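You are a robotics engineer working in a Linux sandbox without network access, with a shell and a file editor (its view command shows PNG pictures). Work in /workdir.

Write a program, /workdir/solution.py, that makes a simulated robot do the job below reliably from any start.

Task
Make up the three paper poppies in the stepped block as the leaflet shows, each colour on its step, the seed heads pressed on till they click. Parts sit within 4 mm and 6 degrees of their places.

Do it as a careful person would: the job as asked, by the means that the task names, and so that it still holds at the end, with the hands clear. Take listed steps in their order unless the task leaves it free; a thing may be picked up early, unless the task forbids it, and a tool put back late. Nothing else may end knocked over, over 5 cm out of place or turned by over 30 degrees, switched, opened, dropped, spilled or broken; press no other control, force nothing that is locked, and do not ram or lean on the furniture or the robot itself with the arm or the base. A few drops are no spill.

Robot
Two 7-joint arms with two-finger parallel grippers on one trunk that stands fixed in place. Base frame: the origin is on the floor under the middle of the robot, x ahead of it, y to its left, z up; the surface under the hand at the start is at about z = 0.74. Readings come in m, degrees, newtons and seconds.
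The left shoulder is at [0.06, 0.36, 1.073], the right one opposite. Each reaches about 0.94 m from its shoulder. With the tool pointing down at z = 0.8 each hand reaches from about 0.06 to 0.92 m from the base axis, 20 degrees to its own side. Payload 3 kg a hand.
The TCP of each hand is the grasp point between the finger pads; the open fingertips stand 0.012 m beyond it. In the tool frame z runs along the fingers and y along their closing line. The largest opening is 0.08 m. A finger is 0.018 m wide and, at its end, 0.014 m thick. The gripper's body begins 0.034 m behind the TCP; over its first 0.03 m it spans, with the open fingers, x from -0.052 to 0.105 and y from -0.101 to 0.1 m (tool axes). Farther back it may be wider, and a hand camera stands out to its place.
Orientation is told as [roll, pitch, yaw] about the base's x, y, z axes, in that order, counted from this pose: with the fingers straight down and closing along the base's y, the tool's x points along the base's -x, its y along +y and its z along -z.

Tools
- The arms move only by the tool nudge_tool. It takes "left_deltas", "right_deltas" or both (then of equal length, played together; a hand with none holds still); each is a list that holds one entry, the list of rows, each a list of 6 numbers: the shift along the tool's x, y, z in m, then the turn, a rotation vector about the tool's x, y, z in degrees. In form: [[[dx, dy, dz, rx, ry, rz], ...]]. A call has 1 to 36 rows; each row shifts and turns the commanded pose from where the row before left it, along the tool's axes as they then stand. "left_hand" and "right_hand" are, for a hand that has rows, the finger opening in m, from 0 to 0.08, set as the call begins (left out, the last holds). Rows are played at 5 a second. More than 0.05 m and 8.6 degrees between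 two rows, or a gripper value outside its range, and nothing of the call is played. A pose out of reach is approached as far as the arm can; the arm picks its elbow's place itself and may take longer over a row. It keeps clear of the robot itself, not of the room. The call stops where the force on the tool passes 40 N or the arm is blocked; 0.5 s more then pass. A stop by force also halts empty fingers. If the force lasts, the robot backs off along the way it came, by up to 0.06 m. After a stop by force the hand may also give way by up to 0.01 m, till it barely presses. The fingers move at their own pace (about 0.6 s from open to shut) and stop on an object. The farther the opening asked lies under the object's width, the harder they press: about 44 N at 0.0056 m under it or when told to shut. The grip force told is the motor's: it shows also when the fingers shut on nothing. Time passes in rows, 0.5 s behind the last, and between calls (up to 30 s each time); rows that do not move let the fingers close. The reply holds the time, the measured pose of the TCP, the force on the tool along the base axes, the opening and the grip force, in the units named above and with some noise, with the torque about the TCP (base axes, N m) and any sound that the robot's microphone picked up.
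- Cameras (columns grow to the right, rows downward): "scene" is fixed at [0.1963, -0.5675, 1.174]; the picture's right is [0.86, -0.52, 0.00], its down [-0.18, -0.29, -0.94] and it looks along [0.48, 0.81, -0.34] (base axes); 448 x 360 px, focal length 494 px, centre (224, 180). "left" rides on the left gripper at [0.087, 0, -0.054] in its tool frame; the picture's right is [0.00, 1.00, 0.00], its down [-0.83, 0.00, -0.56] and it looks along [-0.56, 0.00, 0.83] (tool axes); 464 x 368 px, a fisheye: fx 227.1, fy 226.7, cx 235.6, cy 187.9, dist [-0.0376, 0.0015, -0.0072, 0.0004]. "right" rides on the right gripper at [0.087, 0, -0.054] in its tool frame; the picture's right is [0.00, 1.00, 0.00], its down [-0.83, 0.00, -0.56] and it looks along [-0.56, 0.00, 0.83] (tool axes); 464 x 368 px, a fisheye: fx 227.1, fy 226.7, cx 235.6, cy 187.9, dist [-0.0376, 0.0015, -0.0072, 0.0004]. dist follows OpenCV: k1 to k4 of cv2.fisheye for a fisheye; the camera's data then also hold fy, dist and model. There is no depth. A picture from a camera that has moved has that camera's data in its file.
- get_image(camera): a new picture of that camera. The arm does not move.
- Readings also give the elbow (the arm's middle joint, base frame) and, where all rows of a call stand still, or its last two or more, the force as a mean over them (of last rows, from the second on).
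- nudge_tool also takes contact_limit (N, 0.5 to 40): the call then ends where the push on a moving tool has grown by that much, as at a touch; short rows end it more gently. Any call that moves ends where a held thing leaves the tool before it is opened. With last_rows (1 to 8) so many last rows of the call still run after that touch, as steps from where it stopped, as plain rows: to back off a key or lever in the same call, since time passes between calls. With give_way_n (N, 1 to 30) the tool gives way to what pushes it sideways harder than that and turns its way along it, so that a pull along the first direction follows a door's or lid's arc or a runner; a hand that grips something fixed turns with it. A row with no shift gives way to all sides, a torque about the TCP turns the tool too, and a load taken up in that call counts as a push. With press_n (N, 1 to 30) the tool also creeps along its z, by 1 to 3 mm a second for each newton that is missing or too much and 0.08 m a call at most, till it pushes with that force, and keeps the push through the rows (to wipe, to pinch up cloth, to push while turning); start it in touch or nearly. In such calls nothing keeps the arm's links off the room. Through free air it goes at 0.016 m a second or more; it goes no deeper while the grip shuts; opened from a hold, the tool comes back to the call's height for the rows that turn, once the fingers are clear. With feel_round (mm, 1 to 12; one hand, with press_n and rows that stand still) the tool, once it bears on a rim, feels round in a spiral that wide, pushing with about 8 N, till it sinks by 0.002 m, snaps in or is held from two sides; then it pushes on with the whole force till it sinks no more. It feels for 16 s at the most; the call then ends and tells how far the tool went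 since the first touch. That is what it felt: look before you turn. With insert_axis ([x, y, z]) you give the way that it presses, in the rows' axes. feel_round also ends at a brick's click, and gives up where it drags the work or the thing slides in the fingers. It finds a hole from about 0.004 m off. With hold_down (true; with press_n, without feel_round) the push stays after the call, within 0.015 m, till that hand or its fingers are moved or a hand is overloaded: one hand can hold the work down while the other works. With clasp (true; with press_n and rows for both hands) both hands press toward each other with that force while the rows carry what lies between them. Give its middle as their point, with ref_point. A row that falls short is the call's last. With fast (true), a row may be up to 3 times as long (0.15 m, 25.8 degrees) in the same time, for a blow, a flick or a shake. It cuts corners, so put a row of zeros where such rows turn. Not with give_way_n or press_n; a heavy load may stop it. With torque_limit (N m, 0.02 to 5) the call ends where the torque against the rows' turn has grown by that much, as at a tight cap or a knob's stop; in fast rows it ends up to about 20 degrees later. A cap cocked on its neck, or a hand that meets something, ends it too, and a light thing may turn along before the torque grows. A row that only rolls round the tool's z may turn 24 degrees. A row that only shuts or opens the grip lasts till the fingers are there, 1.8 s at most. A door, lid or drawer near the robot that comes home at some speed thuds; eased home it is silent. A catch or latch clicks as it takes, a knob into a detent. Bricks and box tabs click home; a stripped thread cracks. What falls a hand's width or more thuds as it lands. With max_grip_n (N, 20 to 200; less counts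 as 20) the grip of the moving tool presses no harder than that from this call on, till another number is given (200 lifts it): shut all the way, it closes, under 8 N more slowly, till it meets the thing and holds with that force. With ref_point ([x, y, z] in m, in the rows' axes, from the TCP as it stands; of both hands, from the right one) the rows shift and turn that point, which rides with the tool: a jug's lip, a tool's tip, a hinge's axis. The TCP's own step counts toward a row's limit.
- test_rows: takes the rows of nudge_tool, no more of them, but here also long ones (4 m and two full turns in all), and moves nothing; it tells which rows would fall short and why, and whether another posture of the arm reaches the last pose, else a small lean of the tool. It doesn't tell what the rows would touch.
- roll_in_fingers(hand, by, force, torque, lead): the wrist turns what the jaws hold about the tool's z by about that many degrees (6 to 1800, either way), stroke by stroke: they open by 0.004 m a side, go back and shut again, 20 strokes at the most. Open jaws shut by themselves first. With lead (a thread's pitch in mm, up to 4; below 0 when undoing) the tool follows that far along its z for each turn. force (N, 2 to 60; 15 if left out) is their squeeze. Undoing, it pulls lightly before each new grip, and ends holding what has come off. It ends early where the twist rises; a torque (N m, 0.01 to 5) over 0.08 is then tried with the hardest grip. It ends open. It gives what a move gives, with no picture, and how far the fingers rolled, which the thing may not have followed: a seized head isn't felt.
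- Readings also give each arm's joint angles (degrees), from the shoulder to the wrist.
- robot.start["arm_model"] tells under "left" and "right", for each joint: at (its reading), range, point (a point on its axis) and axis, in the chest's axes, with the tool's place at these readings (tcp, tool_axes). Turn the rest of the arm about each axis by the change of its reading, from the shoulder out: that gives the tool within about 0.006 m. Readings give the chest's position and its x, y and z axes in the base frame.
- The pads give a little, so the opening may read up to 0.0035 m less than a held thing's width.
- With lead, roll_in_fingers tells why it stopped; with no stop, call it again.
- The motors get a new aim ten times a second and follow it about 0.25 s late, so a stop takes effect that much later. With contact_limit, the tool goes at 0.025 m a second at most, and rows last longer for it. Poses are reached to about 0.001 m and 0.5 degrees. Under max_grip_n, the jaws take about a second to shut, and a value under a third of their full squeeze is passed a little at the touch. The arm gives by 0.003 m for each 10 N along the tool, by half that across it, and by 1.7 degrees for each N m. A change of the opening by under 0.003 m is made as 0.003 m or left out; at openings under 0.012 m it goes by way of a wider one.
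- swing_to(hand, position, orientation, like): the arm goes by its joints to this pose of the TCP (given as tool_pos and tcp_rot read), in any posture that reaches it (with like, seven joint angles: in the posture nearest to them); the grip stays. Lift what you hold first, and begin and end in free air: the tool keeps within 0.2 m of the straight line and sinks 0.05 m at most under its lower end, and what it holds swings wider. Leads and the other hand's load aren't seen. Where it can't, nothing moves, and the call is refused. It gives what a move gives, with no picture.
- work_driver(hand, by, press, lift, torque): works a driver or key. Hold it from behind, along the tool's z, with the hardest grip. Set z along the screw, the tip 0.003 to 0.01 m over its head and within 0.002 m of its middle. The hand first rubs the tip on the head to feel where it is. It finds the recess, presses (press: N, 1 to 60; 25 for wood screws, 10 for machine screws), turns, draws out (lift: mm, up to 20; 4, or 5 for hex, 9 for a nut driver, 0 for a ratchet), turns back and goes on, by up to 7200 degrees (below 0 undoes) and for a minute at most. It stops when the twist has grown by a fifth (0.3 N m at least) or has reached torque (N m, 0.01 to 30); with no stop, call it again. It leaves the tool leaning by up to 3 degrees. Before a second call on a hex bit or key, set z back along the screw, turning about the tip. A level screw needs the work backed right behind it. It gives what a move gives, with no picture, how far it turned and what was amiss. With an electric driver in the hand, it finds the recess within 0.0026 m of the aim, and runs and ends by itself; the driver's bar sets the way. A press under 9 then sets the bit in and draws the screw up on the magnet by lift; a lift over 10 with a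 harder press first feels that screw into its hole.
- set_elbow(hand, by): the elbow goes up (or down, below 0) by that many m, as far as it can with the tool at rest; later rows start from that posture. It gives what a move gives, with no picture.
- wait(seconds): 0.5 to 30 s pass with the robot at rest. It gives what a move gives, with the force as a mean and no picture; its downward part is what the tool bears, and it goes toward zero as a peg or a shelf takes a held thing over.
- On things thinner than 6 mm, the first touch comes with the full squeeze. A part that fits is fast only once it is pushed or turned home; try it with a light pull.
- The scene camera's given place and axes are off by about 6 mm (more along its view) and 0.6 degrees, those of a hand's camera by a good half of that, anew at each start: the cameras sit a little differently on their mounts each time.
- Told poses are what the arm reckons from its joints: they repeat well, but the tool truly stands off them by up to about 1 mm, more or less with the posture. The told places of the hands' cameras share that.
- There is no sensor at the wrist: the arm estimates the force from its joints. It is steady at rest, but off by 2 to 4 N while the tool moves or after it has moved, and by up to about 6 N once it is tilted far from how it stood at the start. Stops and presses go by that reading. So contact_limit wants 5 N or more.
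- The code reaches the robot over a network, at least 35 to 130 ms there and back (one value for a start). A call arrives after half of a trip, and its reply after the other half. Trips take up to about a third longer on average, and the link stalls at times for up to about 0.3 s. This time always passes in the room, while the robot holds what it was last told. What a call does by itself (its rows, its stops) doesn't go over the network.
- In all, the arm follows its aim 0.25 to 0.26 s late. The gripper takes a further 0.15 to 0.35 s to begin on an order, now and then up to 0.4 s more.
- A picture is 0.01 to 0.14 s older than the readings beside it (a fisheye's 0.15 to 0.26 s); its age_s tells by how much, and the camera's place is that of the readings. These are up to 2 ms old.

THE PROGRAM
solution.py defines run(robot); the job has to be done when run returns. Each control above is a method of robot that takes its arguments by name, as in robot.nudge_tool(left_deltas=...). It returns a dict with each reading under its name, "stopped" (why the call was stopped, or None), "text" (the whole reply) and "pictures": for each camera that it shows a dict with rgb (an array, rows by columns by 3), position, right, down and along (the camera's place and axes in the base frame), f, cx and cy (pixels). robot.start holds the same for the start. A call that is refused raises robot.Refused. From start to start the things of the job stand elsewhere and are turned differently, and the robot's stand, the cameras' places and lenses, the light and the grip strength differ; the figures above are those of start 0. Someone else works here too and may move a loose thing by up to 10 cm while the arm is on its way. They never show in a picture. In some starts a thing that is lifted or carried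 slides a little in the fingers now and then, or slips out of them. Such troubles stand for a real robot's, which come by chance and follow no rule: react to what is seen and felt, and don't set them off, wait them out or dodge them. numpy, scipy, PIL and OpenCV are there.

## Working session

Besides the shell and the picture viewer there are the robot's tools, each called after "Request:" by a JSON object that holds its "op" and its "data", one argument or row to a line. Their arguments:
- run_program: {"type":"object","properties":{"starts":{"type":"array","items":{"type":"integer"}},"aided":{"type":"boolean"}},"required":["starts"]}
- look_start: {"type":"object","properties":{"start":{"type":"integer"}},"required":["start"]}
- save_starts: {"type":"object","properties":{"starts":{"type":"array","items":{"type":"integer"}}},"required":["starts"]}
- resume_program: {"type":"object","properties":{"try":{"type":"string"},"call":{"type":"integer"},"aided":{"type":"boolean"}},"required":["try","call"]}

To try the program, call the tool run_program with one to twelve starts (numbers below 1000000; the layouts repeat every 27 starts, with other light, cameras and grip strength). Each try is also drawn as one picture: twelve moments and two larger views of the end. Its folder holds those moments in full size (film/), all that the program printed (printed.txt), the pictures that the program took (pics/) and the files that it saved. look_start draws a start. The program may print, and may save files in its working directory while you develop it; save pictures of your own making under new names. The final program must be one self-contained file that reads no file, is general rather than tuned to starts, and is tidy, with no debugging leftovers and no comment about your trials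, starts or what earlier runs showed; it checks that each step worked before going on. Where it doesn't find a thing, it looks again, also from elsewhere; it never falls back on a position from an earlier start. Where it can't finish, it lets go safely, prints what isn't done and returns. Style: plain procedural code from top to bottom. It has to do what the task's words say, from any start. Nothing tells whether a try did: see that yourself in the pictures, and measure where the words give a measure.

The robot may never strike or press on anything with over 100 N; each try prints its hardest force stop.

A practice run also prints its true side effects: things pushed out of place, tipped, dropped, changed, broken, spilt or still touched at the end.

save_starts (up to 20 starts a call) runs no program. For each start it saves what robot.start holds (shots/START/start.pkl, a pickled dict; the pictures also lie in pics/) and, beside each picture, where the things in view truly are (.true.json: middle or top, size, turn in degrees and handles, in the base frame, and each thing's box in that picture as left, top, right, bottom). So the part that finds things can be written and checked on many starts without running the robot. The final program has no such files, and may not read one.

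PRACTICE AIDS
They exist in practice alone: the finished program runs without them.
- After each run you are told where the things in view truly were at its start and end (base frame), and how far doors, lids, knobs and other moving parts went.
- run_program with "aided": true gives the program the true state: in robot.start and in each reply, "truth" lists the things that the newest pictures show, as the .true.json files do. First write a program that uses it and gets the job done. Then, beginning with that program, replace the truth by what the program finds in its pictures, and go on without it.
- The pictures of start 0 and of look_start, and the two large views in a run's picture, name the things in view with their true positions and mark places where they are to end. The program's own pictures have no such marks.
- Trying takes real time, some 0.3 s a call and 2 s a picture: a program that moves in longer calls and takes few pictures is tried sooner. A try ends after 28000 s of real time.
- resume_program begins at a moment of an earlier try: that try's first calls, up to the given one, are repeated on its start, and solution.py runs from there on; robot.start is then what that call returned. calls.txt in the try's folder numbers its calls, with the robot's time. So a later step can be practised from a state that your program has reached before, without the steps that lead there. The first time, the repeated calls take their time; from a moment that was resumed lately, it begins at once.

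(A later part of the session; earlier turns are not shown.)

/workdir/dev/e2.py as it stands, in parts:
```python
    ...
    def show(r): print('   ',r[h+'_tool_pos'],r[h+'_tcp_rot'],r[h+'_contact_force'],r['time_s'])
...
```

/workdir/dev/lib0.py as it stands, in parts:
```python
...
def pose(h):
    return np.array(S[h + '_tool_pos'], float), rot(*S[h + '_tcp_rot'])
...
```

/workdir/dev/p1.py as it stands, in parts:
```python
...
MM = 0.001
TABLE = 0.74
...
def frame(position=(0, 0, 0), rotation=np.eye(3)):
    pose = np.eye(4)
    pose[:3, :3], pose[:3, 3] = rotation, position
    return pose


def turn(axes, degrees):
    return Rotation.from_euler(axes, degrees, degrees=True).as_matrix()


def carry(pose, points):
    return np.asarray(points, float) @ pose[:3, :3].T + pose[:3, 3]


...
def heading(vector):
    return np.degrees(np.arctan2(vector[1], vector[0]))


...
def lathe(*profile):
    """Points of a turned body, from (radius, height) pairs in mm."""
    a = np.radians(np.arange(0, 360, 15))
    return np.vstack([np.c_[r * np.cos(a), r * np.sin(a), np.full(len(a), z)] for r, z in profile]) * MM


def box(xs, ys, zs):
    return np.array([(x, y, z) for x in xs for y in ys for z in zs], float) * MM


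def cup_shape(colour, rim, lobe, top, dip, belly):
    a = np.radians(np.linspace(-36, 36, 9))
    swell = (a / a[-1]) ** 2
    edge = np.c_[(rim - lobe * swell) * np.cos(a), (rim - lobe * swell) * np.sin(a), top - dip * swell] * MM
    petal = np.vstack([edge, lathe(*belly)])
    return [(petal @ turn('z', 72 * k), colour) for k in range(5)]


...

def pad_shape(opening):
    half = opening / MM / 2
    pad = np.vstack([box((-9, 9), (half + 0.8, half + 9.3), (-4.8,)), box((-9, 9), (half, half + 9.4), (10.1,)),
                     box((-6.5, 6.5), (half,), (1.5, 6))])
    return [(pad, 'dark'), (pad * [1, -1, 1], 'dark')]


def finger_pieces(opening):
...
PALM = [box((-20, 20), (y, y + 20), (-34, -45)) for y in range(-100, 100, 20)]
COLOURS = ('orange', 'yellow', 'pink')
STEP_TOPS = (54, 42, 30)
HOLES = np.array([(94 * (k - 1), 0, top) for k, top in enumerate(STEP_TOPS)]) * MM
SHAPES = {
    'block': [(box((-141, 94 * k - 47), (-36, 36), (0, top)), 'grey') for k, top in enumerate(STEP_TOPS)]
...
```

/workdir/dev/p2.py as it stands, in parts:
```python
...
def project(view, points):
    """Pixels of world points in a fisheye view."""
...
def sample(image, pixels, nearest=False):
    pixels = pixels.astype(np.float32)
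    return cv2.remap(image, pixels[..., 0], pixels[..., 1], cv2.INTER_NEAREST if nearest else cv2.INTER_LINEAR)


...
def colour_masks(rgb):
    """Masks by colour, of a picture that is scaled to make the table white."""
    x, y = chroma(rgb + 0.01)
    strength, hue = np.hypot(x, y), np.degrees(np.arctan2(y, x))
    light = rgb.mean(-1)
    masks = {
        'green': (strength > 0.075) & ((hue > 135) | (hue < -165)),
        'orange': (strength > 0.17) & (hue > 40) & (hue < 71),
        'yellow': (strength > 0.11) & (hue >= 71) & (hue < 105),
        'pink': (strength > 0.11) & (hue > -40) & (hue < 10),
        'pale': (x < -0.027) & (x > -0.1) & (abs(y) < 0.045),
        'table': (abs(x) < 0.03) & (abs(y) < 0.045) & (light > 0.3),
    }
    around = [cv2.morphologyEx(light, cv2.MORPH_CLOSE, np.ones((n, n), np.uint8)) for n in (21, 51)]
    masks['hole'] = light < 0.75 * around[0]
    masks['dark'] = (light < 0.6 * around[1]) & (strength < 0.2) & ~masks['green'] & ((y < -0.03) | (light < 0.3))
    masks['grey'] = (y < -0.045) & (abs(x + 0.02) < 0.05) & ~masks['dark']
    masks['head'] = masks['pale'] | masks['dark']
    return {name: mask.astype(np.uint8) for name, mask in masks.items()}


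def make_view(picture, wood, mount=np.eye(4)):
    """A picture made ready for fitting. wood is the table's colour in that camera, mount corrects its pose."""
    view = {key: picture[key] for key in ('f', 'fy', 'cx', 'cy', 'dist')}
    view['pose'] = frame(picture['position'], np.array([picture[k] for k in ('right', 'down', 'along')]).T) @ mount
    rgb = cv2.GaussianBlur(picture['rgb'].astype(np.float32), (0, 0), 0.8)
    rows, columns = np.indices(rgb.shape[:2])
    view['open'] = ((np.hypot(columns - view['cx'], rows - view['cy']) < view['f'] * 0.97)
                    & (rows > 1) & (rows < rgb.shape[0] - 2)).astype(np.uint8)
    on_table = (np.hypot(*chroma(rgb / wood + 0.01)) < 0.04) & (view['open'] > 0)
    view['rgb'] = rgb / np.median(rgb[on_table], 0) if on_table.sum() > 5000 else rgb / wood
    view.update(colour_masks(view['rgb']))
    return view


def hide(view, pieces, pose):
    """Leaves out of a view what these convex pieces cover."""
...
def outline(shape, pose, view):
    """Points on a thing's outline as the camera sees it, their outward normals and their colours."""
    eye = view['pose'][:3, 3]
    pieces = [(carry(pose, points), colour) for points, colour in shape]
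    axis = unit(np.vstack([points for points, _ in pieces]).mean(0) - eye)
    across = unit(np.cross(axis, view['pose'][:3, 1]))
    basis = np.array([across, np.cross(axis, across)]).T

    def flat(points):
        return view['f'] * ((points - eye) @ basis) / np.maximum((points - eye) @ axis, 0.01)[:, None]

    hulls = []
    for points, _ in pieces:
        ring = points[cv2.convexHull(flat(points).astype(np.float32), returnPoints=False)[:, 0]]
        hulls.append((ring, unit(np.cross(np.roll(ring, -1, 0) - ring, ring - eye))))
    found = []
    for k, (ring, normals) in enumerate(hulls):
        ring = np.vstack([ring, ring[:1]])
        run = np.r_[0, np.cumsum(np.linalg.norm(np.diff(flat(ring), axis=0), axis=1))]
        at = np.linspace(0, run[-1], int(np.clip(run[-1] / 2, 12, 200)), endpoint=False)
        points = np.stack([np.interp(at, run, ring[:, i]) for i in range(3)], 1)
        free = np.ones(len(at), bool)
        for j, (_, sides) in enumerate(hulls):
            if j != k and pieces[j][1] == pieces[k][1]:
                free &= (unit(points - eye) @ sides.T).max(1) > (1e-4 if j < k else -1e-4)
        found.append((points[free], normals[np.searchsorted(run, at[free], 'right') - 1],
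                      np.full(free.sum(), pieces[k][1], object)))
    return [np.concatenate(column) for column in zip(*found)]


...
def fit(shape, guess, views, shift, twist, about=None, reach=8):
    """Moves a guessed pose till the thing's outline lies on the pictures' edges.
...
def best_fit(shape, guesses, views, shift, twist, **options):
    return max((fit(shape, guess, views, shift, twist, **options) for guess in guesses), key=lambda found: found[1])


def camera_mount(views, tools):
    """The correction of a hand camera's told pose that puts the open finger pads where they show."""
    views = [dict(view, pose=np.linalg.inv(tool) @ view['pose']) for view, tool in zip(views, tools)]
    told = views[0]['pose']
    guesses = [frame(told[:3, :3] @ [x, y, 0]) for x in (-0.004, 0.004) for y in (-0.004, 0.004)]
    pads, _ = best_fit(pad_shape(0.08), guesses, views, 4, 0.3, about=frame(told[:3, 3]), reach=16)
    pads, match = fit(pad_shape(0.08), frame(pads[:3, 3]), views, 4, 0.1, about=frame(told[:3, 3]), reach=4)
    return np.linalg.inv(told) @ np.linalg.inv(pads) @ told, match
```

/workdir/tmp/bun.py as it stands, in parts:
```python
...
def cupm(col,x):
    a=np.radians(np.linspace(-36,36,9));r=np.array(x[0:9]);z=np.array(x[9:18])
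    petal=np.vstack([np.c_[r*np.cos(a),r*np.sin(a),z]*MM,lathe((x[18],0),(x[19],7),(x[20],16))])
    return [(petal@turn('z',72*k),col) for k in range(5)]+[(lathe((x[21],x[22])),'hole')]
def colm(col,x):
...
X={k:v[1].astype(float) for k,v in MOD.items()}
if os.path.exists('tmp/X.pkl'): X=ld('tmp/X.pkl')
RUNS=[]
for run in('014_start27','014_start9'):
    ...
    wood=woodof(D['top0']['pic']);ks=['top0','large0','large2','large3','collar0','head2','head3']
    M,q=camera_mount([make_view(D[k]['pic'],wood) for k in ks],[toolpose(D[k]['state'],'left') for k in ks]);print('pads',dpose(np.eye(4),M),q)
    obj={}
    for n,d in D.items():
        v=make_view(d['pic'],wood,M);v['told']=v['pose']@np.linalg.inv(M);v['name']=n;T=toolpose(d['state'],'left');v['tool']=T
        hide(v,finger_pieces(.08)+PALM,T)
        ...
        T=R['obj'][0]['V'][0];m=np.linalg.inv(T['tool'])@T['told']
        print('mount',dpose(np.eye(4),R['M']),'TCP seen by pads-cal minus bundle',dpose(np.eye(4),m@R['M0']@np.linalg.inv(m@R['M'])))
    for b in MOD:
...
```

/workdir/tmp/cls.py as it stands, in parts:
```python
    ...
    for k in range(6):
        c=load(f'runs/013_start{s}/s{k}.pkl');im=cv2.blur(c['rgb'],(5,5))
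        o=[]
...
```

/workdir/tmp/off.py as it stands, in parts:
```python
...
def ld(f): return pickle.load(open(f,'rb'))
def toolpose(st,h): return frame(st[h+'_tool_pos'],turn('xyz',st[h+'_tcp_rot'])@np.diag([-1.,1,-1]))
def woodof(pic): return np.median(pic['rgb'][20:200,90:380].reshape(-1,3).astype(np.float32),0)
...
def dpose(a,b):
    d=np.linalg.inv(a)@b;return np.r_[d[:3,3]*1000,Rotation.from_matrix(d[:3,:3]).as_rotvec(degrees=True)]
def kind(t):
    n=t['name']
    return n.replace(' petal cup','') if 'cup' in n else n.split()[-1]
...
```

View /workdir/tmp/z.png

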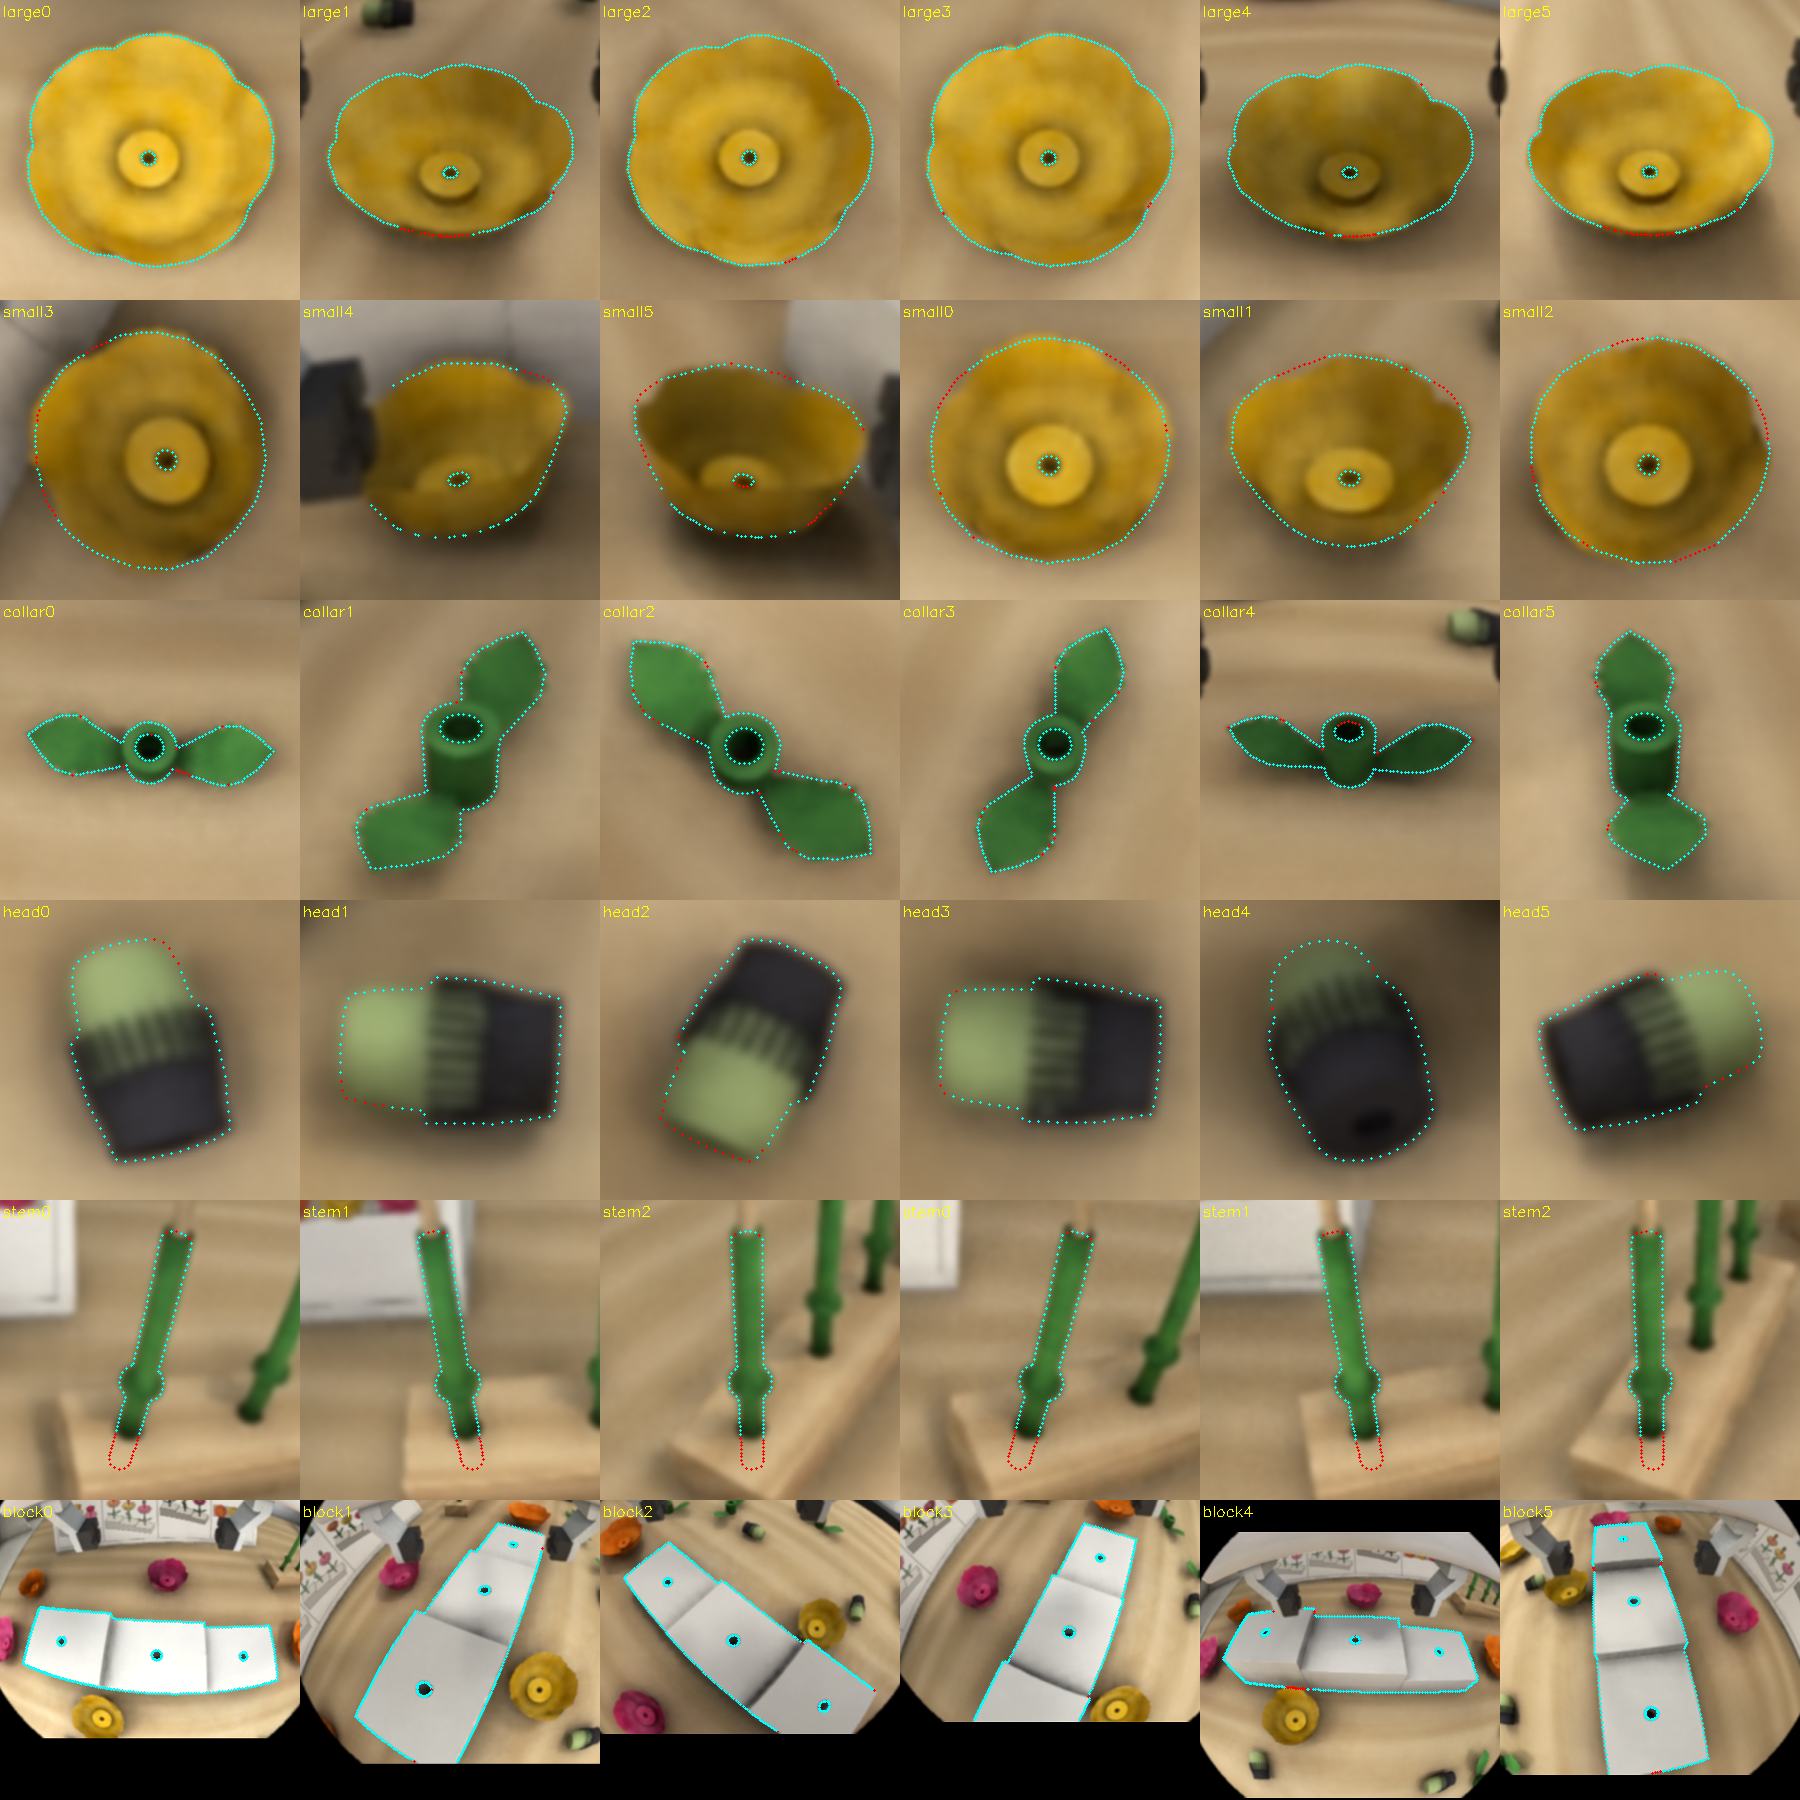

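```bash
cd /workdir && cat > tmp/t6.py <<'E'
from off import *
def told(pic): return frame(pic['position'], np.array([pic[k] for k in ('right','down','along')]).T)
N=frame([.087,0,-.054],np.array([[0,-.8268,-.5625],[1,0,0],[0,-.5625,.8268]]))
for run in('014_start27','014_start9'):
  for n in('top0','large0','large1','large2','large5','stem2','leaf1'):
    d=ld(f'runs/{run}/{n}.pkl');m=np.linalg.inv(toolpose(d['state'],'left'))@told(d['pic'])
    print(n,m[:3,3]*1000,Rotation.from_matrix(m[:3,:3]@N[:3,:3].T).as_rotvec(degrees=True),d['state']['left_tcp_rot'])
A=[]
for s in range(40):
    st=ld(f'shots/{s}/start.pkl')
    for h in('left','right'):
        m=np.linalg.inv(toolpose(st,h))@told(st['pictures'][h]);A.append(np.r_[m[:3,3]*1000,Rotation.from_matrix(m[:3,:3]@N[:3,:3].T).as_rotvec(degrees=True)])
A=np.array(A);print(A[::2].mean(0),A[::2].std(0));print(A[1::2].mean(0),A[1::2].std(0))
print(st['pictures']['left']['position'],st['pictures']['left']['right'],st['left_tool_pos'],st['left_tcp_rot'])
E
python3 tmp/t6.py
```

```text
top0 [ 87.1   0.1 -53.3] [-0.02 -0.07  0.02] [0.0, 0.0, 0.0]
large0 [ 87.5   0.3 -53.1] [ 0.02 -0.08  0.03] [0.0, 0.0, 0.0]
large1 [ 87.07  -0.49 -53.4 ] [-0.04 -0.   -0.01] [0.0, 0.0, -70.1]
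large2 [ 85.87  -0.68 -53.1 ] [-0.08  0.03 -0.02] [0.0, 0.2, -140.0]
large5 [ 86.44   1.08 -53.35] [ 0.05 -0.04  0.04] [-0.1, 0.1, 79.9]
stem2 [ 87.02  -0.1  -53.46] [-0.03 -0.04  0.  ] [0.1, -9.9, -50.2]
leaf1 [ 87.09   0.34 -53.83] [ 0.03 -0.04 -0.03] [0.1, -25.1, -0.2]
top0 [ 85.7   0.4 -53. ] [ 0.04  0.02 -0.  ] [0.0, 0.0, 0.0]
large0 [ 85.7  -0.1 -53.2] [ 0.04  0.01 -0.01] [0.0, 0.0, 0.0]
large1 [ 86.19   0.73 -53.15] [ 0.   -0.06  0.01] [0.0, 0.1, -69.9]
large2 [ 87.13   0.55 -53.4 ] [-0.04  0.05 -0.04] [0.0, 0.0, -139.9]
large5 [ 86.52  -1.01 -53.2 ] [ 0.    0.05 -0.03] [0.0, 0.2, 80.0]
stem2 [ 85.77   0.49 -52.93] [-0.   -0.06 -0.02] [0.2, -9.9, -50.1]
leaf1 [ 85.9   -0.17 -52.83] [-0.03 -0.02 -0.05] [-0.1, -25.1, -0.1]
[ 86.65   0.06 -53.18  -0.01   0.     0.  ] [0.55 0.57 0.13 0.06 0.06 0.06]
[ 86.68   0.11 -53.97  -0.01   0.01   0.01] [0.69 0.58 0.25 0.05 0.06 0.05]
[0.28 0.39 1.08] [-0.  1. -0.] [0.3615, 0.3916, 1.0298] [0.0, 0.0, 0.1]
```

```bash
cd /workdir && python3 - <<'E'
s=open('dev/p2.py').read()
a=s.index('def make_view');b=s.index("    rgb = cv2.Gauss")
s=s[:a]+'''def make_view(picture, pose, wood):
    """A picture made ready for fitting; pose is the camera's, wood the table's colour in that camera."""
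    view = {key: picture[key] for key in ('f', 'fy', 'cx', 'cy', 'dist')}
    view['pose'] = pose
'''+s[b:]
a=s.index('def camera_mount')
s=s[:a]+'''def camera_mount(pictures, wood):
    """Where a hand's camera truly sits on the tool, from where the open finger pads show."""
    views = [make_view(picture, CAMERA, wood) for picture in pictures]
    about = frame(CAMERA[:3, 3])
    guesses = [frame(CAMERA[:3, :3] @ [x, y, 0]) for x in (-0.004, 0.004) for y in (-0.004, 0.004)]
    pads, _ = best_fit(pad_shape(0.08), guesses, views[:2], 4, 0.1, about=about, reach=16)
    pads, match = fit(pad_shape(0.08), pads, views, 4, 0.1, about=about, reach=4)
    return np.linalg.inv(pads) @ CAMERA, match


'''
open('dev/p2.py','w').write(s)
s=open('dev/p1.py').read()
s=s.replace("PALM =","CAMERA = frame((0.0867, 0, -0.0536), turn('y', -34.22) @ turn('z', 90))\nPALM =")
open('dev/p1.py','w').write(s)
s=open('tmp/bun.py').read()
s=s.replace("M,q=camera_mount([make_view(D[k]['pic'],wood) for k in ks],[toolpose(D[k]['state'],'left') for k in ks]);print('pads',dpose(np.eye(4),M),q)","M,q=camera_mount([D[k]['pic'] for k in ks],wood);print('pads',dpose(CAMERA,M),q)")
s=s.replace("v=make_view(d['pic'],wood,M);v['told']=v['pose']@np.linalg.inv(M);v['name']=n;T=toolpose(d['state'],'left');v['tool']=T","T=toolpose(d['state'],'left');v=make_view(d['pic'],T@M,wood);v['told']=T;v['name']=n;v['tool']=T")
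s=s.replace("dpose(np.eye(4),R['M'])","dpose(CAMERA,R['M'])")
s=s.replace("a=np.radians(np.linspace(-36,36,9));","n=5 if x[4]>35 else 4;a=np.radians(np.linspace(-180/n,180/n,9));").replace("72*k),col) for k in range(5)","360/n*k),col) for k in range(n)")
s=s.replace("X=ld('tmp/X.pkl')","X=ld('tmp/X.pkl')\nif len(sys.argv)>1: X['small']=np.r_[28.5-2*sw,27-3*sw,11,20,24.5,2.6,8]")
open('tmp/bun.py','w').write(s)
E
python3 -c "
import sys;sys.path.insert(0,'tmp')
from off import *
print(CAMERA)"; python3 tmp/bun.py 1 | tail -26
```

```text
[[ 0.   -0.83 -0.56  0.09]
 [ 1.    0.    0.    0.  ]
 [ 0.   -0.56  0.83 -0.05]
 [ 0.    0.    0.    1.  ]]
block 21 0.39 [140.5, 35.6, 4.6, -0.5]
mount [ 1.49 -1.18 -2.97  0.24  0.43  0.37] TCP seen by pads-cal minus bundle [ 0.71  0.01 -0.82  0.38 -0.24 -0.01]
mount [ 0.09 -1.18 -4.26 -0.03  0.05 -0.2 ] TCP seen by pads-cal minus bundle [ 0.77 -0.17 -0.58 -0.01  0.06  0.15]
large 12 0.42 [38.5, 39.8, 40.7, 40.6, 41.1, 41.1, 41.0, 40.4, 39.0, 25.3, 27.4, 28.3, 28.3, 27.9, 28.2, 27.6, 25.9, 23.7, 11.0, 24.0, 34.0, 2.6, 7.1]
small 30 0.4 [26.1, 27.0, 27.7, 27.8, 28.3, 28.4, 28.0, 27.7, 27.0, 24.2, 25.4, 25.9, 26.5, 26.8, 26.2, 25.3, 23.8, 21.3, 11.0, 21.1, 24.5, 2.4, 7.7]
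collar 20 0.66 [9.1, 19.3, 3.4, 5.9, 7.0, 11.4, 10.4, 5.8, 4.1, 7.0, 10.2, 12.9, 15.5, 18.0, 19.3, 4.8, 42.8]
head 30 1.83 [8.6, 10.0, 10.6, 18.6, 9.2, 8.7, 8.3, 7.6, 30.4, 0.6]
stem 6 1.45 [4.4, 107.9, 43.3, 7.5, 47.7, 49.4]
block 21 0.39 [140.5, 35.6, 4.6, -0.5]
block 12 [-0.22  0.16  0.01  0.   -0.01  0.06]
small yellow 11 [-0.05 -0.16 -0.    0.    0.    5.61]
collar 8 [ 0.19  0.42 -0.    0.    0.   -0.47]
head 4 [-0.    0.19 -0.7  -0.27  0.67 -0.32]
head 10 [ 0.    0.35 -0.69  0.34  0.52  0.66]
large yellow 6 [-0.58 -0.03  0.   -0.    0.    3.31]
small yellow 3 [ 0.04 -0.24 -0.   -0.    0.    5.35]
stem 3 [ 0.42 -0.62  0.    0.09 -0.28  0.97]
block 9 [ 0.6   0.13  0.   -0.   -0.    0.42]
collar 12 [ 0.11  0.29 -0.    0.    0.   -0.18]
head 8 [  0.    -2.98  -5.46 -10.57   0.6    0.06]
small yellow 6 [-0.01  0.24 -0.    0.   -0.    4.57]
small orange 12 [ 0.05  0.61 -0.01 -0.    0.    5.28]
head 14 [ 0.   -0.36 -0.56  0.28  1.35  0.77]
head 7 [ 0.   -0.12 -1.06 -0.67  1.41  0.25]
large orange 6 [-0.08  0.01 -0.    0.    0.    3.29]
stem 3 [ 0.6  -0.32 -0.   -0.3  -0.02 -0.21]
```

```bash
cd /workdir
python3 - <<'E'
s=open('dev/p1.py').read()
a=s.index('def cup_shape');b=s.index("def pad_shape")
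s=s[:a]+'''def cup_shape(colour, petals, rim, top, belly):
    along = np.linspace(-1, 1, 9)
    a, radius = np.pi / petals * along, rim - 0.06 * rim * along ** 2 + 0.3 * along
    edge = np.c_[radius * np.cos(a), radius * np.sin(a), top - 3.9 * along ** 2 - along] * MM
    petal = np.vstack([edge, lathe((11, 0), *belly)])
    return [(petal @ turn('z', 360 / petals * k), colour) for k in range(petals)] + [(lathe((2.6, 8)), 'hole')]


'''+s[b:]
a=s.index("SHAPES = {")
s=s[:a]+'''LEAF = np.array([(x, side * y, z) for side in (1, -1) for x, y, z in
                 ((8, 3.4, 4.2), (26, 11.4, 13.4), (32, 10.4, 15.9), (38, 5.8, 18.4), (42.8, 0, 19.8))]) * MM
SHAPES = {
    'block': [(box((-141, 94 * k - 47), (-35.8, 35.8), (0, top)), 'grey') for k, top in enumerate(STEP_TOPS)]
             + [(lathe((4.7, 0)) + hole, 'hole') for hole in HOLES],
    'stem': [(lathe((4.3, 0), (4.3, 112)), 'green'), (lathe((4.3, 43.5), (7.5, 48), (7.5, 50)), 'green'),
             (lathe((2.5, 112), (2.5, 137)), None)],
    'collar': [(lathe((9, 0), (9, 19.8)), 'green'), (LEAF, 'green'), (LEAF * [-1, 1, 1], 'green'),
               (lathe((4.8, 19.8)), 'hole')],
    'head': [(lathe((8.5, 0.2), (10, 9), (10.6, 18.4)), 'dark'),
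             (lathe((8.8, 18.4), (8.7, 22), (8.3, 27), (7.6, 30.6)), 'pale')],
    **{'large ' + colour: cup_shape(colour, 5, 41.3, 29, ((24, 7), (34, 16))) for colour in COLOURS},
    **{'small ' + colour: cup_shape(colour, 4, 28.3, 27, ((21, 7), (24.5, 16))) for colour in COLOURS},
}


'''
open('dev/p1.py','w').write(s)
s=open('dev/p2.py').read()
s=s.replace("""        for j, (_, sides) in enumerate(hulls):
            if j != k and pieces[j][1] == pieces[k][1]:
""","""        for j, (_, sides) in enumerate(hulls):
            if j != k and 'hole' not in (pieces[j][1], pieces[k][1]):
""")
s=s.replace("free = np.ones(len(at), bool)","free = np.full(len(at), pieces[k][1] is not None)")
s=s.replace("    masks['head'] = masks['pale'] | masks['dark']\n","")
s+='''# ---------------------------------------------------------------- finding things

CELL = 0.003
GRID = np.stack(np.meshgrid(np.arange(0.2, 1.1, CELL), np.arange(-0.5, 0.9, CELL), indexing='ij'), -1)


def from_above(views, colour, height):
    """For each cell of a level plane: the share of the views, nearer ones first, that show the colour there."""
    points = np.dstack([GRID, np.full(GRID.shape[:2], TABLE + height)])
    total, weights = 0, 1e-6
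    for view in views:
        pixels = project(view, points)
        weight = sample(view['open'], pixels, True) / ((points - view['pose'][:3, 3]) ** 2).sum(-1) ** 2
        total, weights = total + weight * sample(view[colour], pixels, True), weights + weight
    return total / weights


def patches(mask, least, most):
    """Middle and long direction of each patch of the grid whose area in square cm lies in this range."""
    count, labels, stats, _ = cv2.connectedComponentsWithStats(mask.astype(np.uint8))
    for k in range(1, count):
        if least <= stats[k, cv2.CC_STAT_AREA] * (100 * CELL) ** 2 <= most:
            cells = GRID[labels == k]
            yield cells.mean(0), heading(np.linalg.svd(cells - cells.mean(0), full_matrices=False)[2][0])


def nearest_views(views, pose, count=3):
    showing = [view for view in views if sample(view['open'], project(view, pose[None, None, :3, 3]), True).any()]
    return sorted(showing, key=lambda view: np.linalg.norm(view['pose'][:3, 3] - pose[:3, 3]))[:count]


def middle(kind, pose):
    return carry(pose, [0, 0, 0.0155 if kind == 'head' else 0])


def fit_resting(kind, guess, views, reach=8):
    """Fits a thing that rests on the table: it can only be shifted along it and turned."""
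    return fit(SHAPES[kind], guess, views, np.array([6, 6, 0.3]), np.array([0, 0, 25]),
               about=frame(middle(kind, guess)), reach=reach)


def resting_guesses(kind, place, direction):
    if kind == 'head':
        return [frame([*place, TABLE + 0.009], turn('yz', [90, direction + yaw])) @ frame([0, 0, -0.0155])
                for yaw in range(0, 360, 60)]
    yaws = {'block': (0, 180), 'collar': (0,)}.get(kind, (0, 24, 48))
    return [frame([*place, TABLE], turn('z', direction + yaw)) for yaw in yaws]


def detect(kind, views):
    """All things of a kind that these views show at rest, as (pose, match), the best match first."""
    if kind == 'stem':
        upright = np.mean([from_above(views, 'green', z) for z in np.arange(0.035, 0.116, 0.016)], 0)
        found = [fit(SHAPES[kind], frame([*place, TABLE + 0.006]), nearest_views(views, frame([*place, TABLE + 0.07])),
                     np.array([4, 4, 0.5]), 0.3, reach=5) for place, _ in patches(upright > 0.55, 0.05, 6)]
    else:
        colour, height, least, most = {
            'block': ('grey', 0.03, 120, 420), 'collar': ('green', 0.012, 3, 40), 'head': ('pale', 0.012, 0.5, 9),
            'large': (kind[6:], 0.02, 25, 110), 'small': (kind[6:], 0.018, 8, 45)}[kind.split()[0]]
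        found = []
        for place, direction in patches(from_above(views, colour, height) > 0.5, least, most):
            near = nearest_views(views, frame([*place, TABLE + height]))
            if near:
                tries = [fit_resting(kind, guess, near) for guess in resting_guesses(kind, place, direction)]
                found.append(fit_resting(kind, max(tries, key=lambda tried: tried[1])[0], near))
    return sorted(found, key=lambda thing: -thing[1])


'''
open('dev/p2.py','w').write(s)
E
cat >> tmp/off.py <<'E'
def surveyviews(run,pat='s*.pkl'):
    D=[ld(f) for f in sorted(glob.glob(f'/workdir/runs/{run}/{pat}'))];V=[];TR={}
    for h,ds in(('left',D[:6]),('right',D[6:])):
        wood=woodof(ds[0]['pic']);M,q=camera_mount([d['pic'] for d in ds],wood)
        for d in ds:
            T=toolpose(d['state'],h);V.append(hide(make_view(d['pic'],T@M,wood),finger_pieces(.08)+PALM,T))
            for t in d['truth']: TR[t['name'],tuple(t['centre'])]=t
    return V,list(TR.values())
def report(k,found,TR):
    o=[]
    for p,q in found:
        ts=[t for t in TR if kind(t)==k];c=middle(k,p)
        t=min(ts,key=lambda t:np.linalg.norm(c[:2]-t['centre'][:2]));e=np.linalg.norm(c[:2]-t['centre'][:2])*1000
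        ax=p[:3,2] if k=='head' else p[:3,0];per={'collar':180}.get(k,360)
        ye=(heading(ax)-t['yaw']+per/2)%per-per/2 if k in('head','collar','block') else 0
        o.append(f'{q:.2f}/{e:.1f}mm/{ye:.0f}' if e<15 else f'[{q:.2f} FALSE {c[0]:.2f},{c[1]:.2f}]')
    return f'{k}: '+'  '.join(o)
E
cat > tmp/det.py <<'E'
from off import *
import time
for s in (2,4,5,15):
    t0=time.time();V,TR=surveyviews(f'013_start{s}');print('==',s)
    for k in SHAPES: print(report(k,detect(k,V),TR))
    print(time.time()-t0)
E
python3 tmp/det.py
```

```text
== 2
block: 0.71/0.1mm/1
stem: 0.73/0.8mm/0  0.69/0.6mm/0  0.68/1.3mm/0  [0.14 FALSE 0.45,0.08]  [0.12 FALSE 0.45,0.08]
collar: 0.76/0.4mm/1  0.74/0.8mm/1  0.72/1.1mm/0
head: 0.80/1.2mm/1  0.71/1.8mm/1  0.68/2.3mm/-2  [0.33 FALSE 0.65,-0.11]  [0.31 FALSE 0.70,-0.11]  [0.31 FALSE 0.65,-0.11]  [0.30 FALSE 0.70,-0.11]  [0.28 FALSE 0.46,0.31]  [0.27 FALSE 0.48,0.07]  [0.26 FALSE 0.48,0.36]  [0.25 FALSE 0.48,0.36]  [0.24 FALSE 0.43,0.11]  [0.23 FALSE 0.47,0.30]  [0.23 FALSE 0.49,0.35]  [0.21 FALSE 0.60,0.79]  [0.19 FALSE 0.48,0.33]
large orange: 0.99/1.5mm/0
large yellow: 0.84/1.1mm/0  [0.11 FALSE 0.57,0.06]
large pink: 0.79/1.4mm/0
small orange: 0.80/0.8mm/0
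small yellow: 0.88/1.2mm/0
small pink: 0.92/1.5mm/0
5.049675226211548
== 4
block: 0.94/0.6mm/0
stem: 0.69/1.5mm/0  0.68/1.7mm/0  0.68/1.7mm/0  [0.19 FALSE 0.55,-0.01]  [0.16 FALSE 0.40,0.10]  [0.16 FALSE 0.57,0.01]
collar: 0.79/1.1mm/-0  0.71/2.0mm/0  0.66/1.7mm/-0
head: 0.75/2.7mm/-5  0.72/0.8mm/5  0.66/0.9mm/0  [0.30 FALSE 0.56,-0.00]  [0.30 FALSE 0.59,0.04]  [0.30 FALSE 0.51,0.44]  [0.29 FALSE 0.56,-0.00]  [0.26 FALSE 0.54,0.41]  [0.26 FALSE 0.45,0.14]  [0.23 FALSE 0.45,0.14]  [0.21 FALSE 0.41,0.10]  [0.20 FALSE 0.58,0.01]  [0.16 FALSE 0.57,0.02]  [0.15 FALSE 0.87,0.16]
large orange: 0.98/0.5mm/0
large yellow: 0.93/0.8mm/0  [0.21 FALSE 0.51,0.29]
large pink: 0.91/0.8mm/0
small orange: 0.89/1.1mm/0
small yellow: 0.84/1.6mm/0
small pink: 0.89/1.1mm/0
4.876201629638672
== 5
block: 0.98/1.1mm/-0  [0.16 FALSE 0.97,-0.40]
stem: 0.71/1.3mm/0  0.65/1.0mm/0  0.63/0.9mm/0  [0.23 FALSE 0.44,0.12]  [0.22 FALSE 0.44,0.15]
collar: 0.76/1.2mm/-0  0.72/0.5mm/1  0.71/1.5mm/0
head: 0.74/2.0mm/3  0.65/2.0mm/-5  0.65/0.6mm/-2  [0.33 FALSE 0.49,0.54]  [0.32 FALSE 0.49,0.54]  [0.30 FALSE 0.57,0.40]  [0.28 FALSE 0.57,0.35]  [0.27 FALSE 0.46,0.49]  [0.27 FALSE 0.43,0.18]  [0.26 FALSE 0.57,0.35]  [0.25 FALSE 0.44,0.18]  [0.24 FALSE 0.44,0.13]  [0.23 FALSE 0.46,0.50]  [0.23 FALSE 0.44,0.13]
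large orange: 1.00/0.8mm/0
large yellow: 0.89/1.0mm/0
large pink: 0.97/0.4mm/0
small orange: 0.88/0.5mm/0
small yellow: 0.91/1.9mm/0
small pink: 0.87/1.8mm/0
4.62070107460022
== 15
block: 0.68/2.7mm/-1
stem: 0.67/2.9mm/0  0.67/3.4mm/0  0.65/2.5mm/0  [0.27 FALSE 0.68,0.01]
collar: 0.70/2.8mm/-1  0.66/2.9mm/-0  0.62/4.2mm/0
head: 0.82/3.3mm/-3  0.75/1.8mm/-2  0.74/2.1mm/-165  [0.36 FALSE 0.89,0.86]  [0.33 FALSE 0.67,0.03]  [0.32 FALSE 0.54,0.40]  [0.28 FALSE 0.55,0.35]  [0.27 FALSE 0.66,0.21]  [0.25 FALSE 0.55,0.35]  [0.25 FALSE 0.71,0.22]  [0.25 FALSE 0.68,-0.02]  [0.20 FALSE 0.93,0.86]  [0.12 FALSE 0.84,0.86]
large orange: 0.88/2.8mm/0
large yellow: 0.87/3.5mm/0  [0.23 FALSE 0.79,0.00]
large pink: 0.87/2.9mm/0
small orange: 0.89/2.2mm/0
small yellow: 0.88/3.1mm/0
small pink: 0.91/3.1mm/0
4.321659088134766
```

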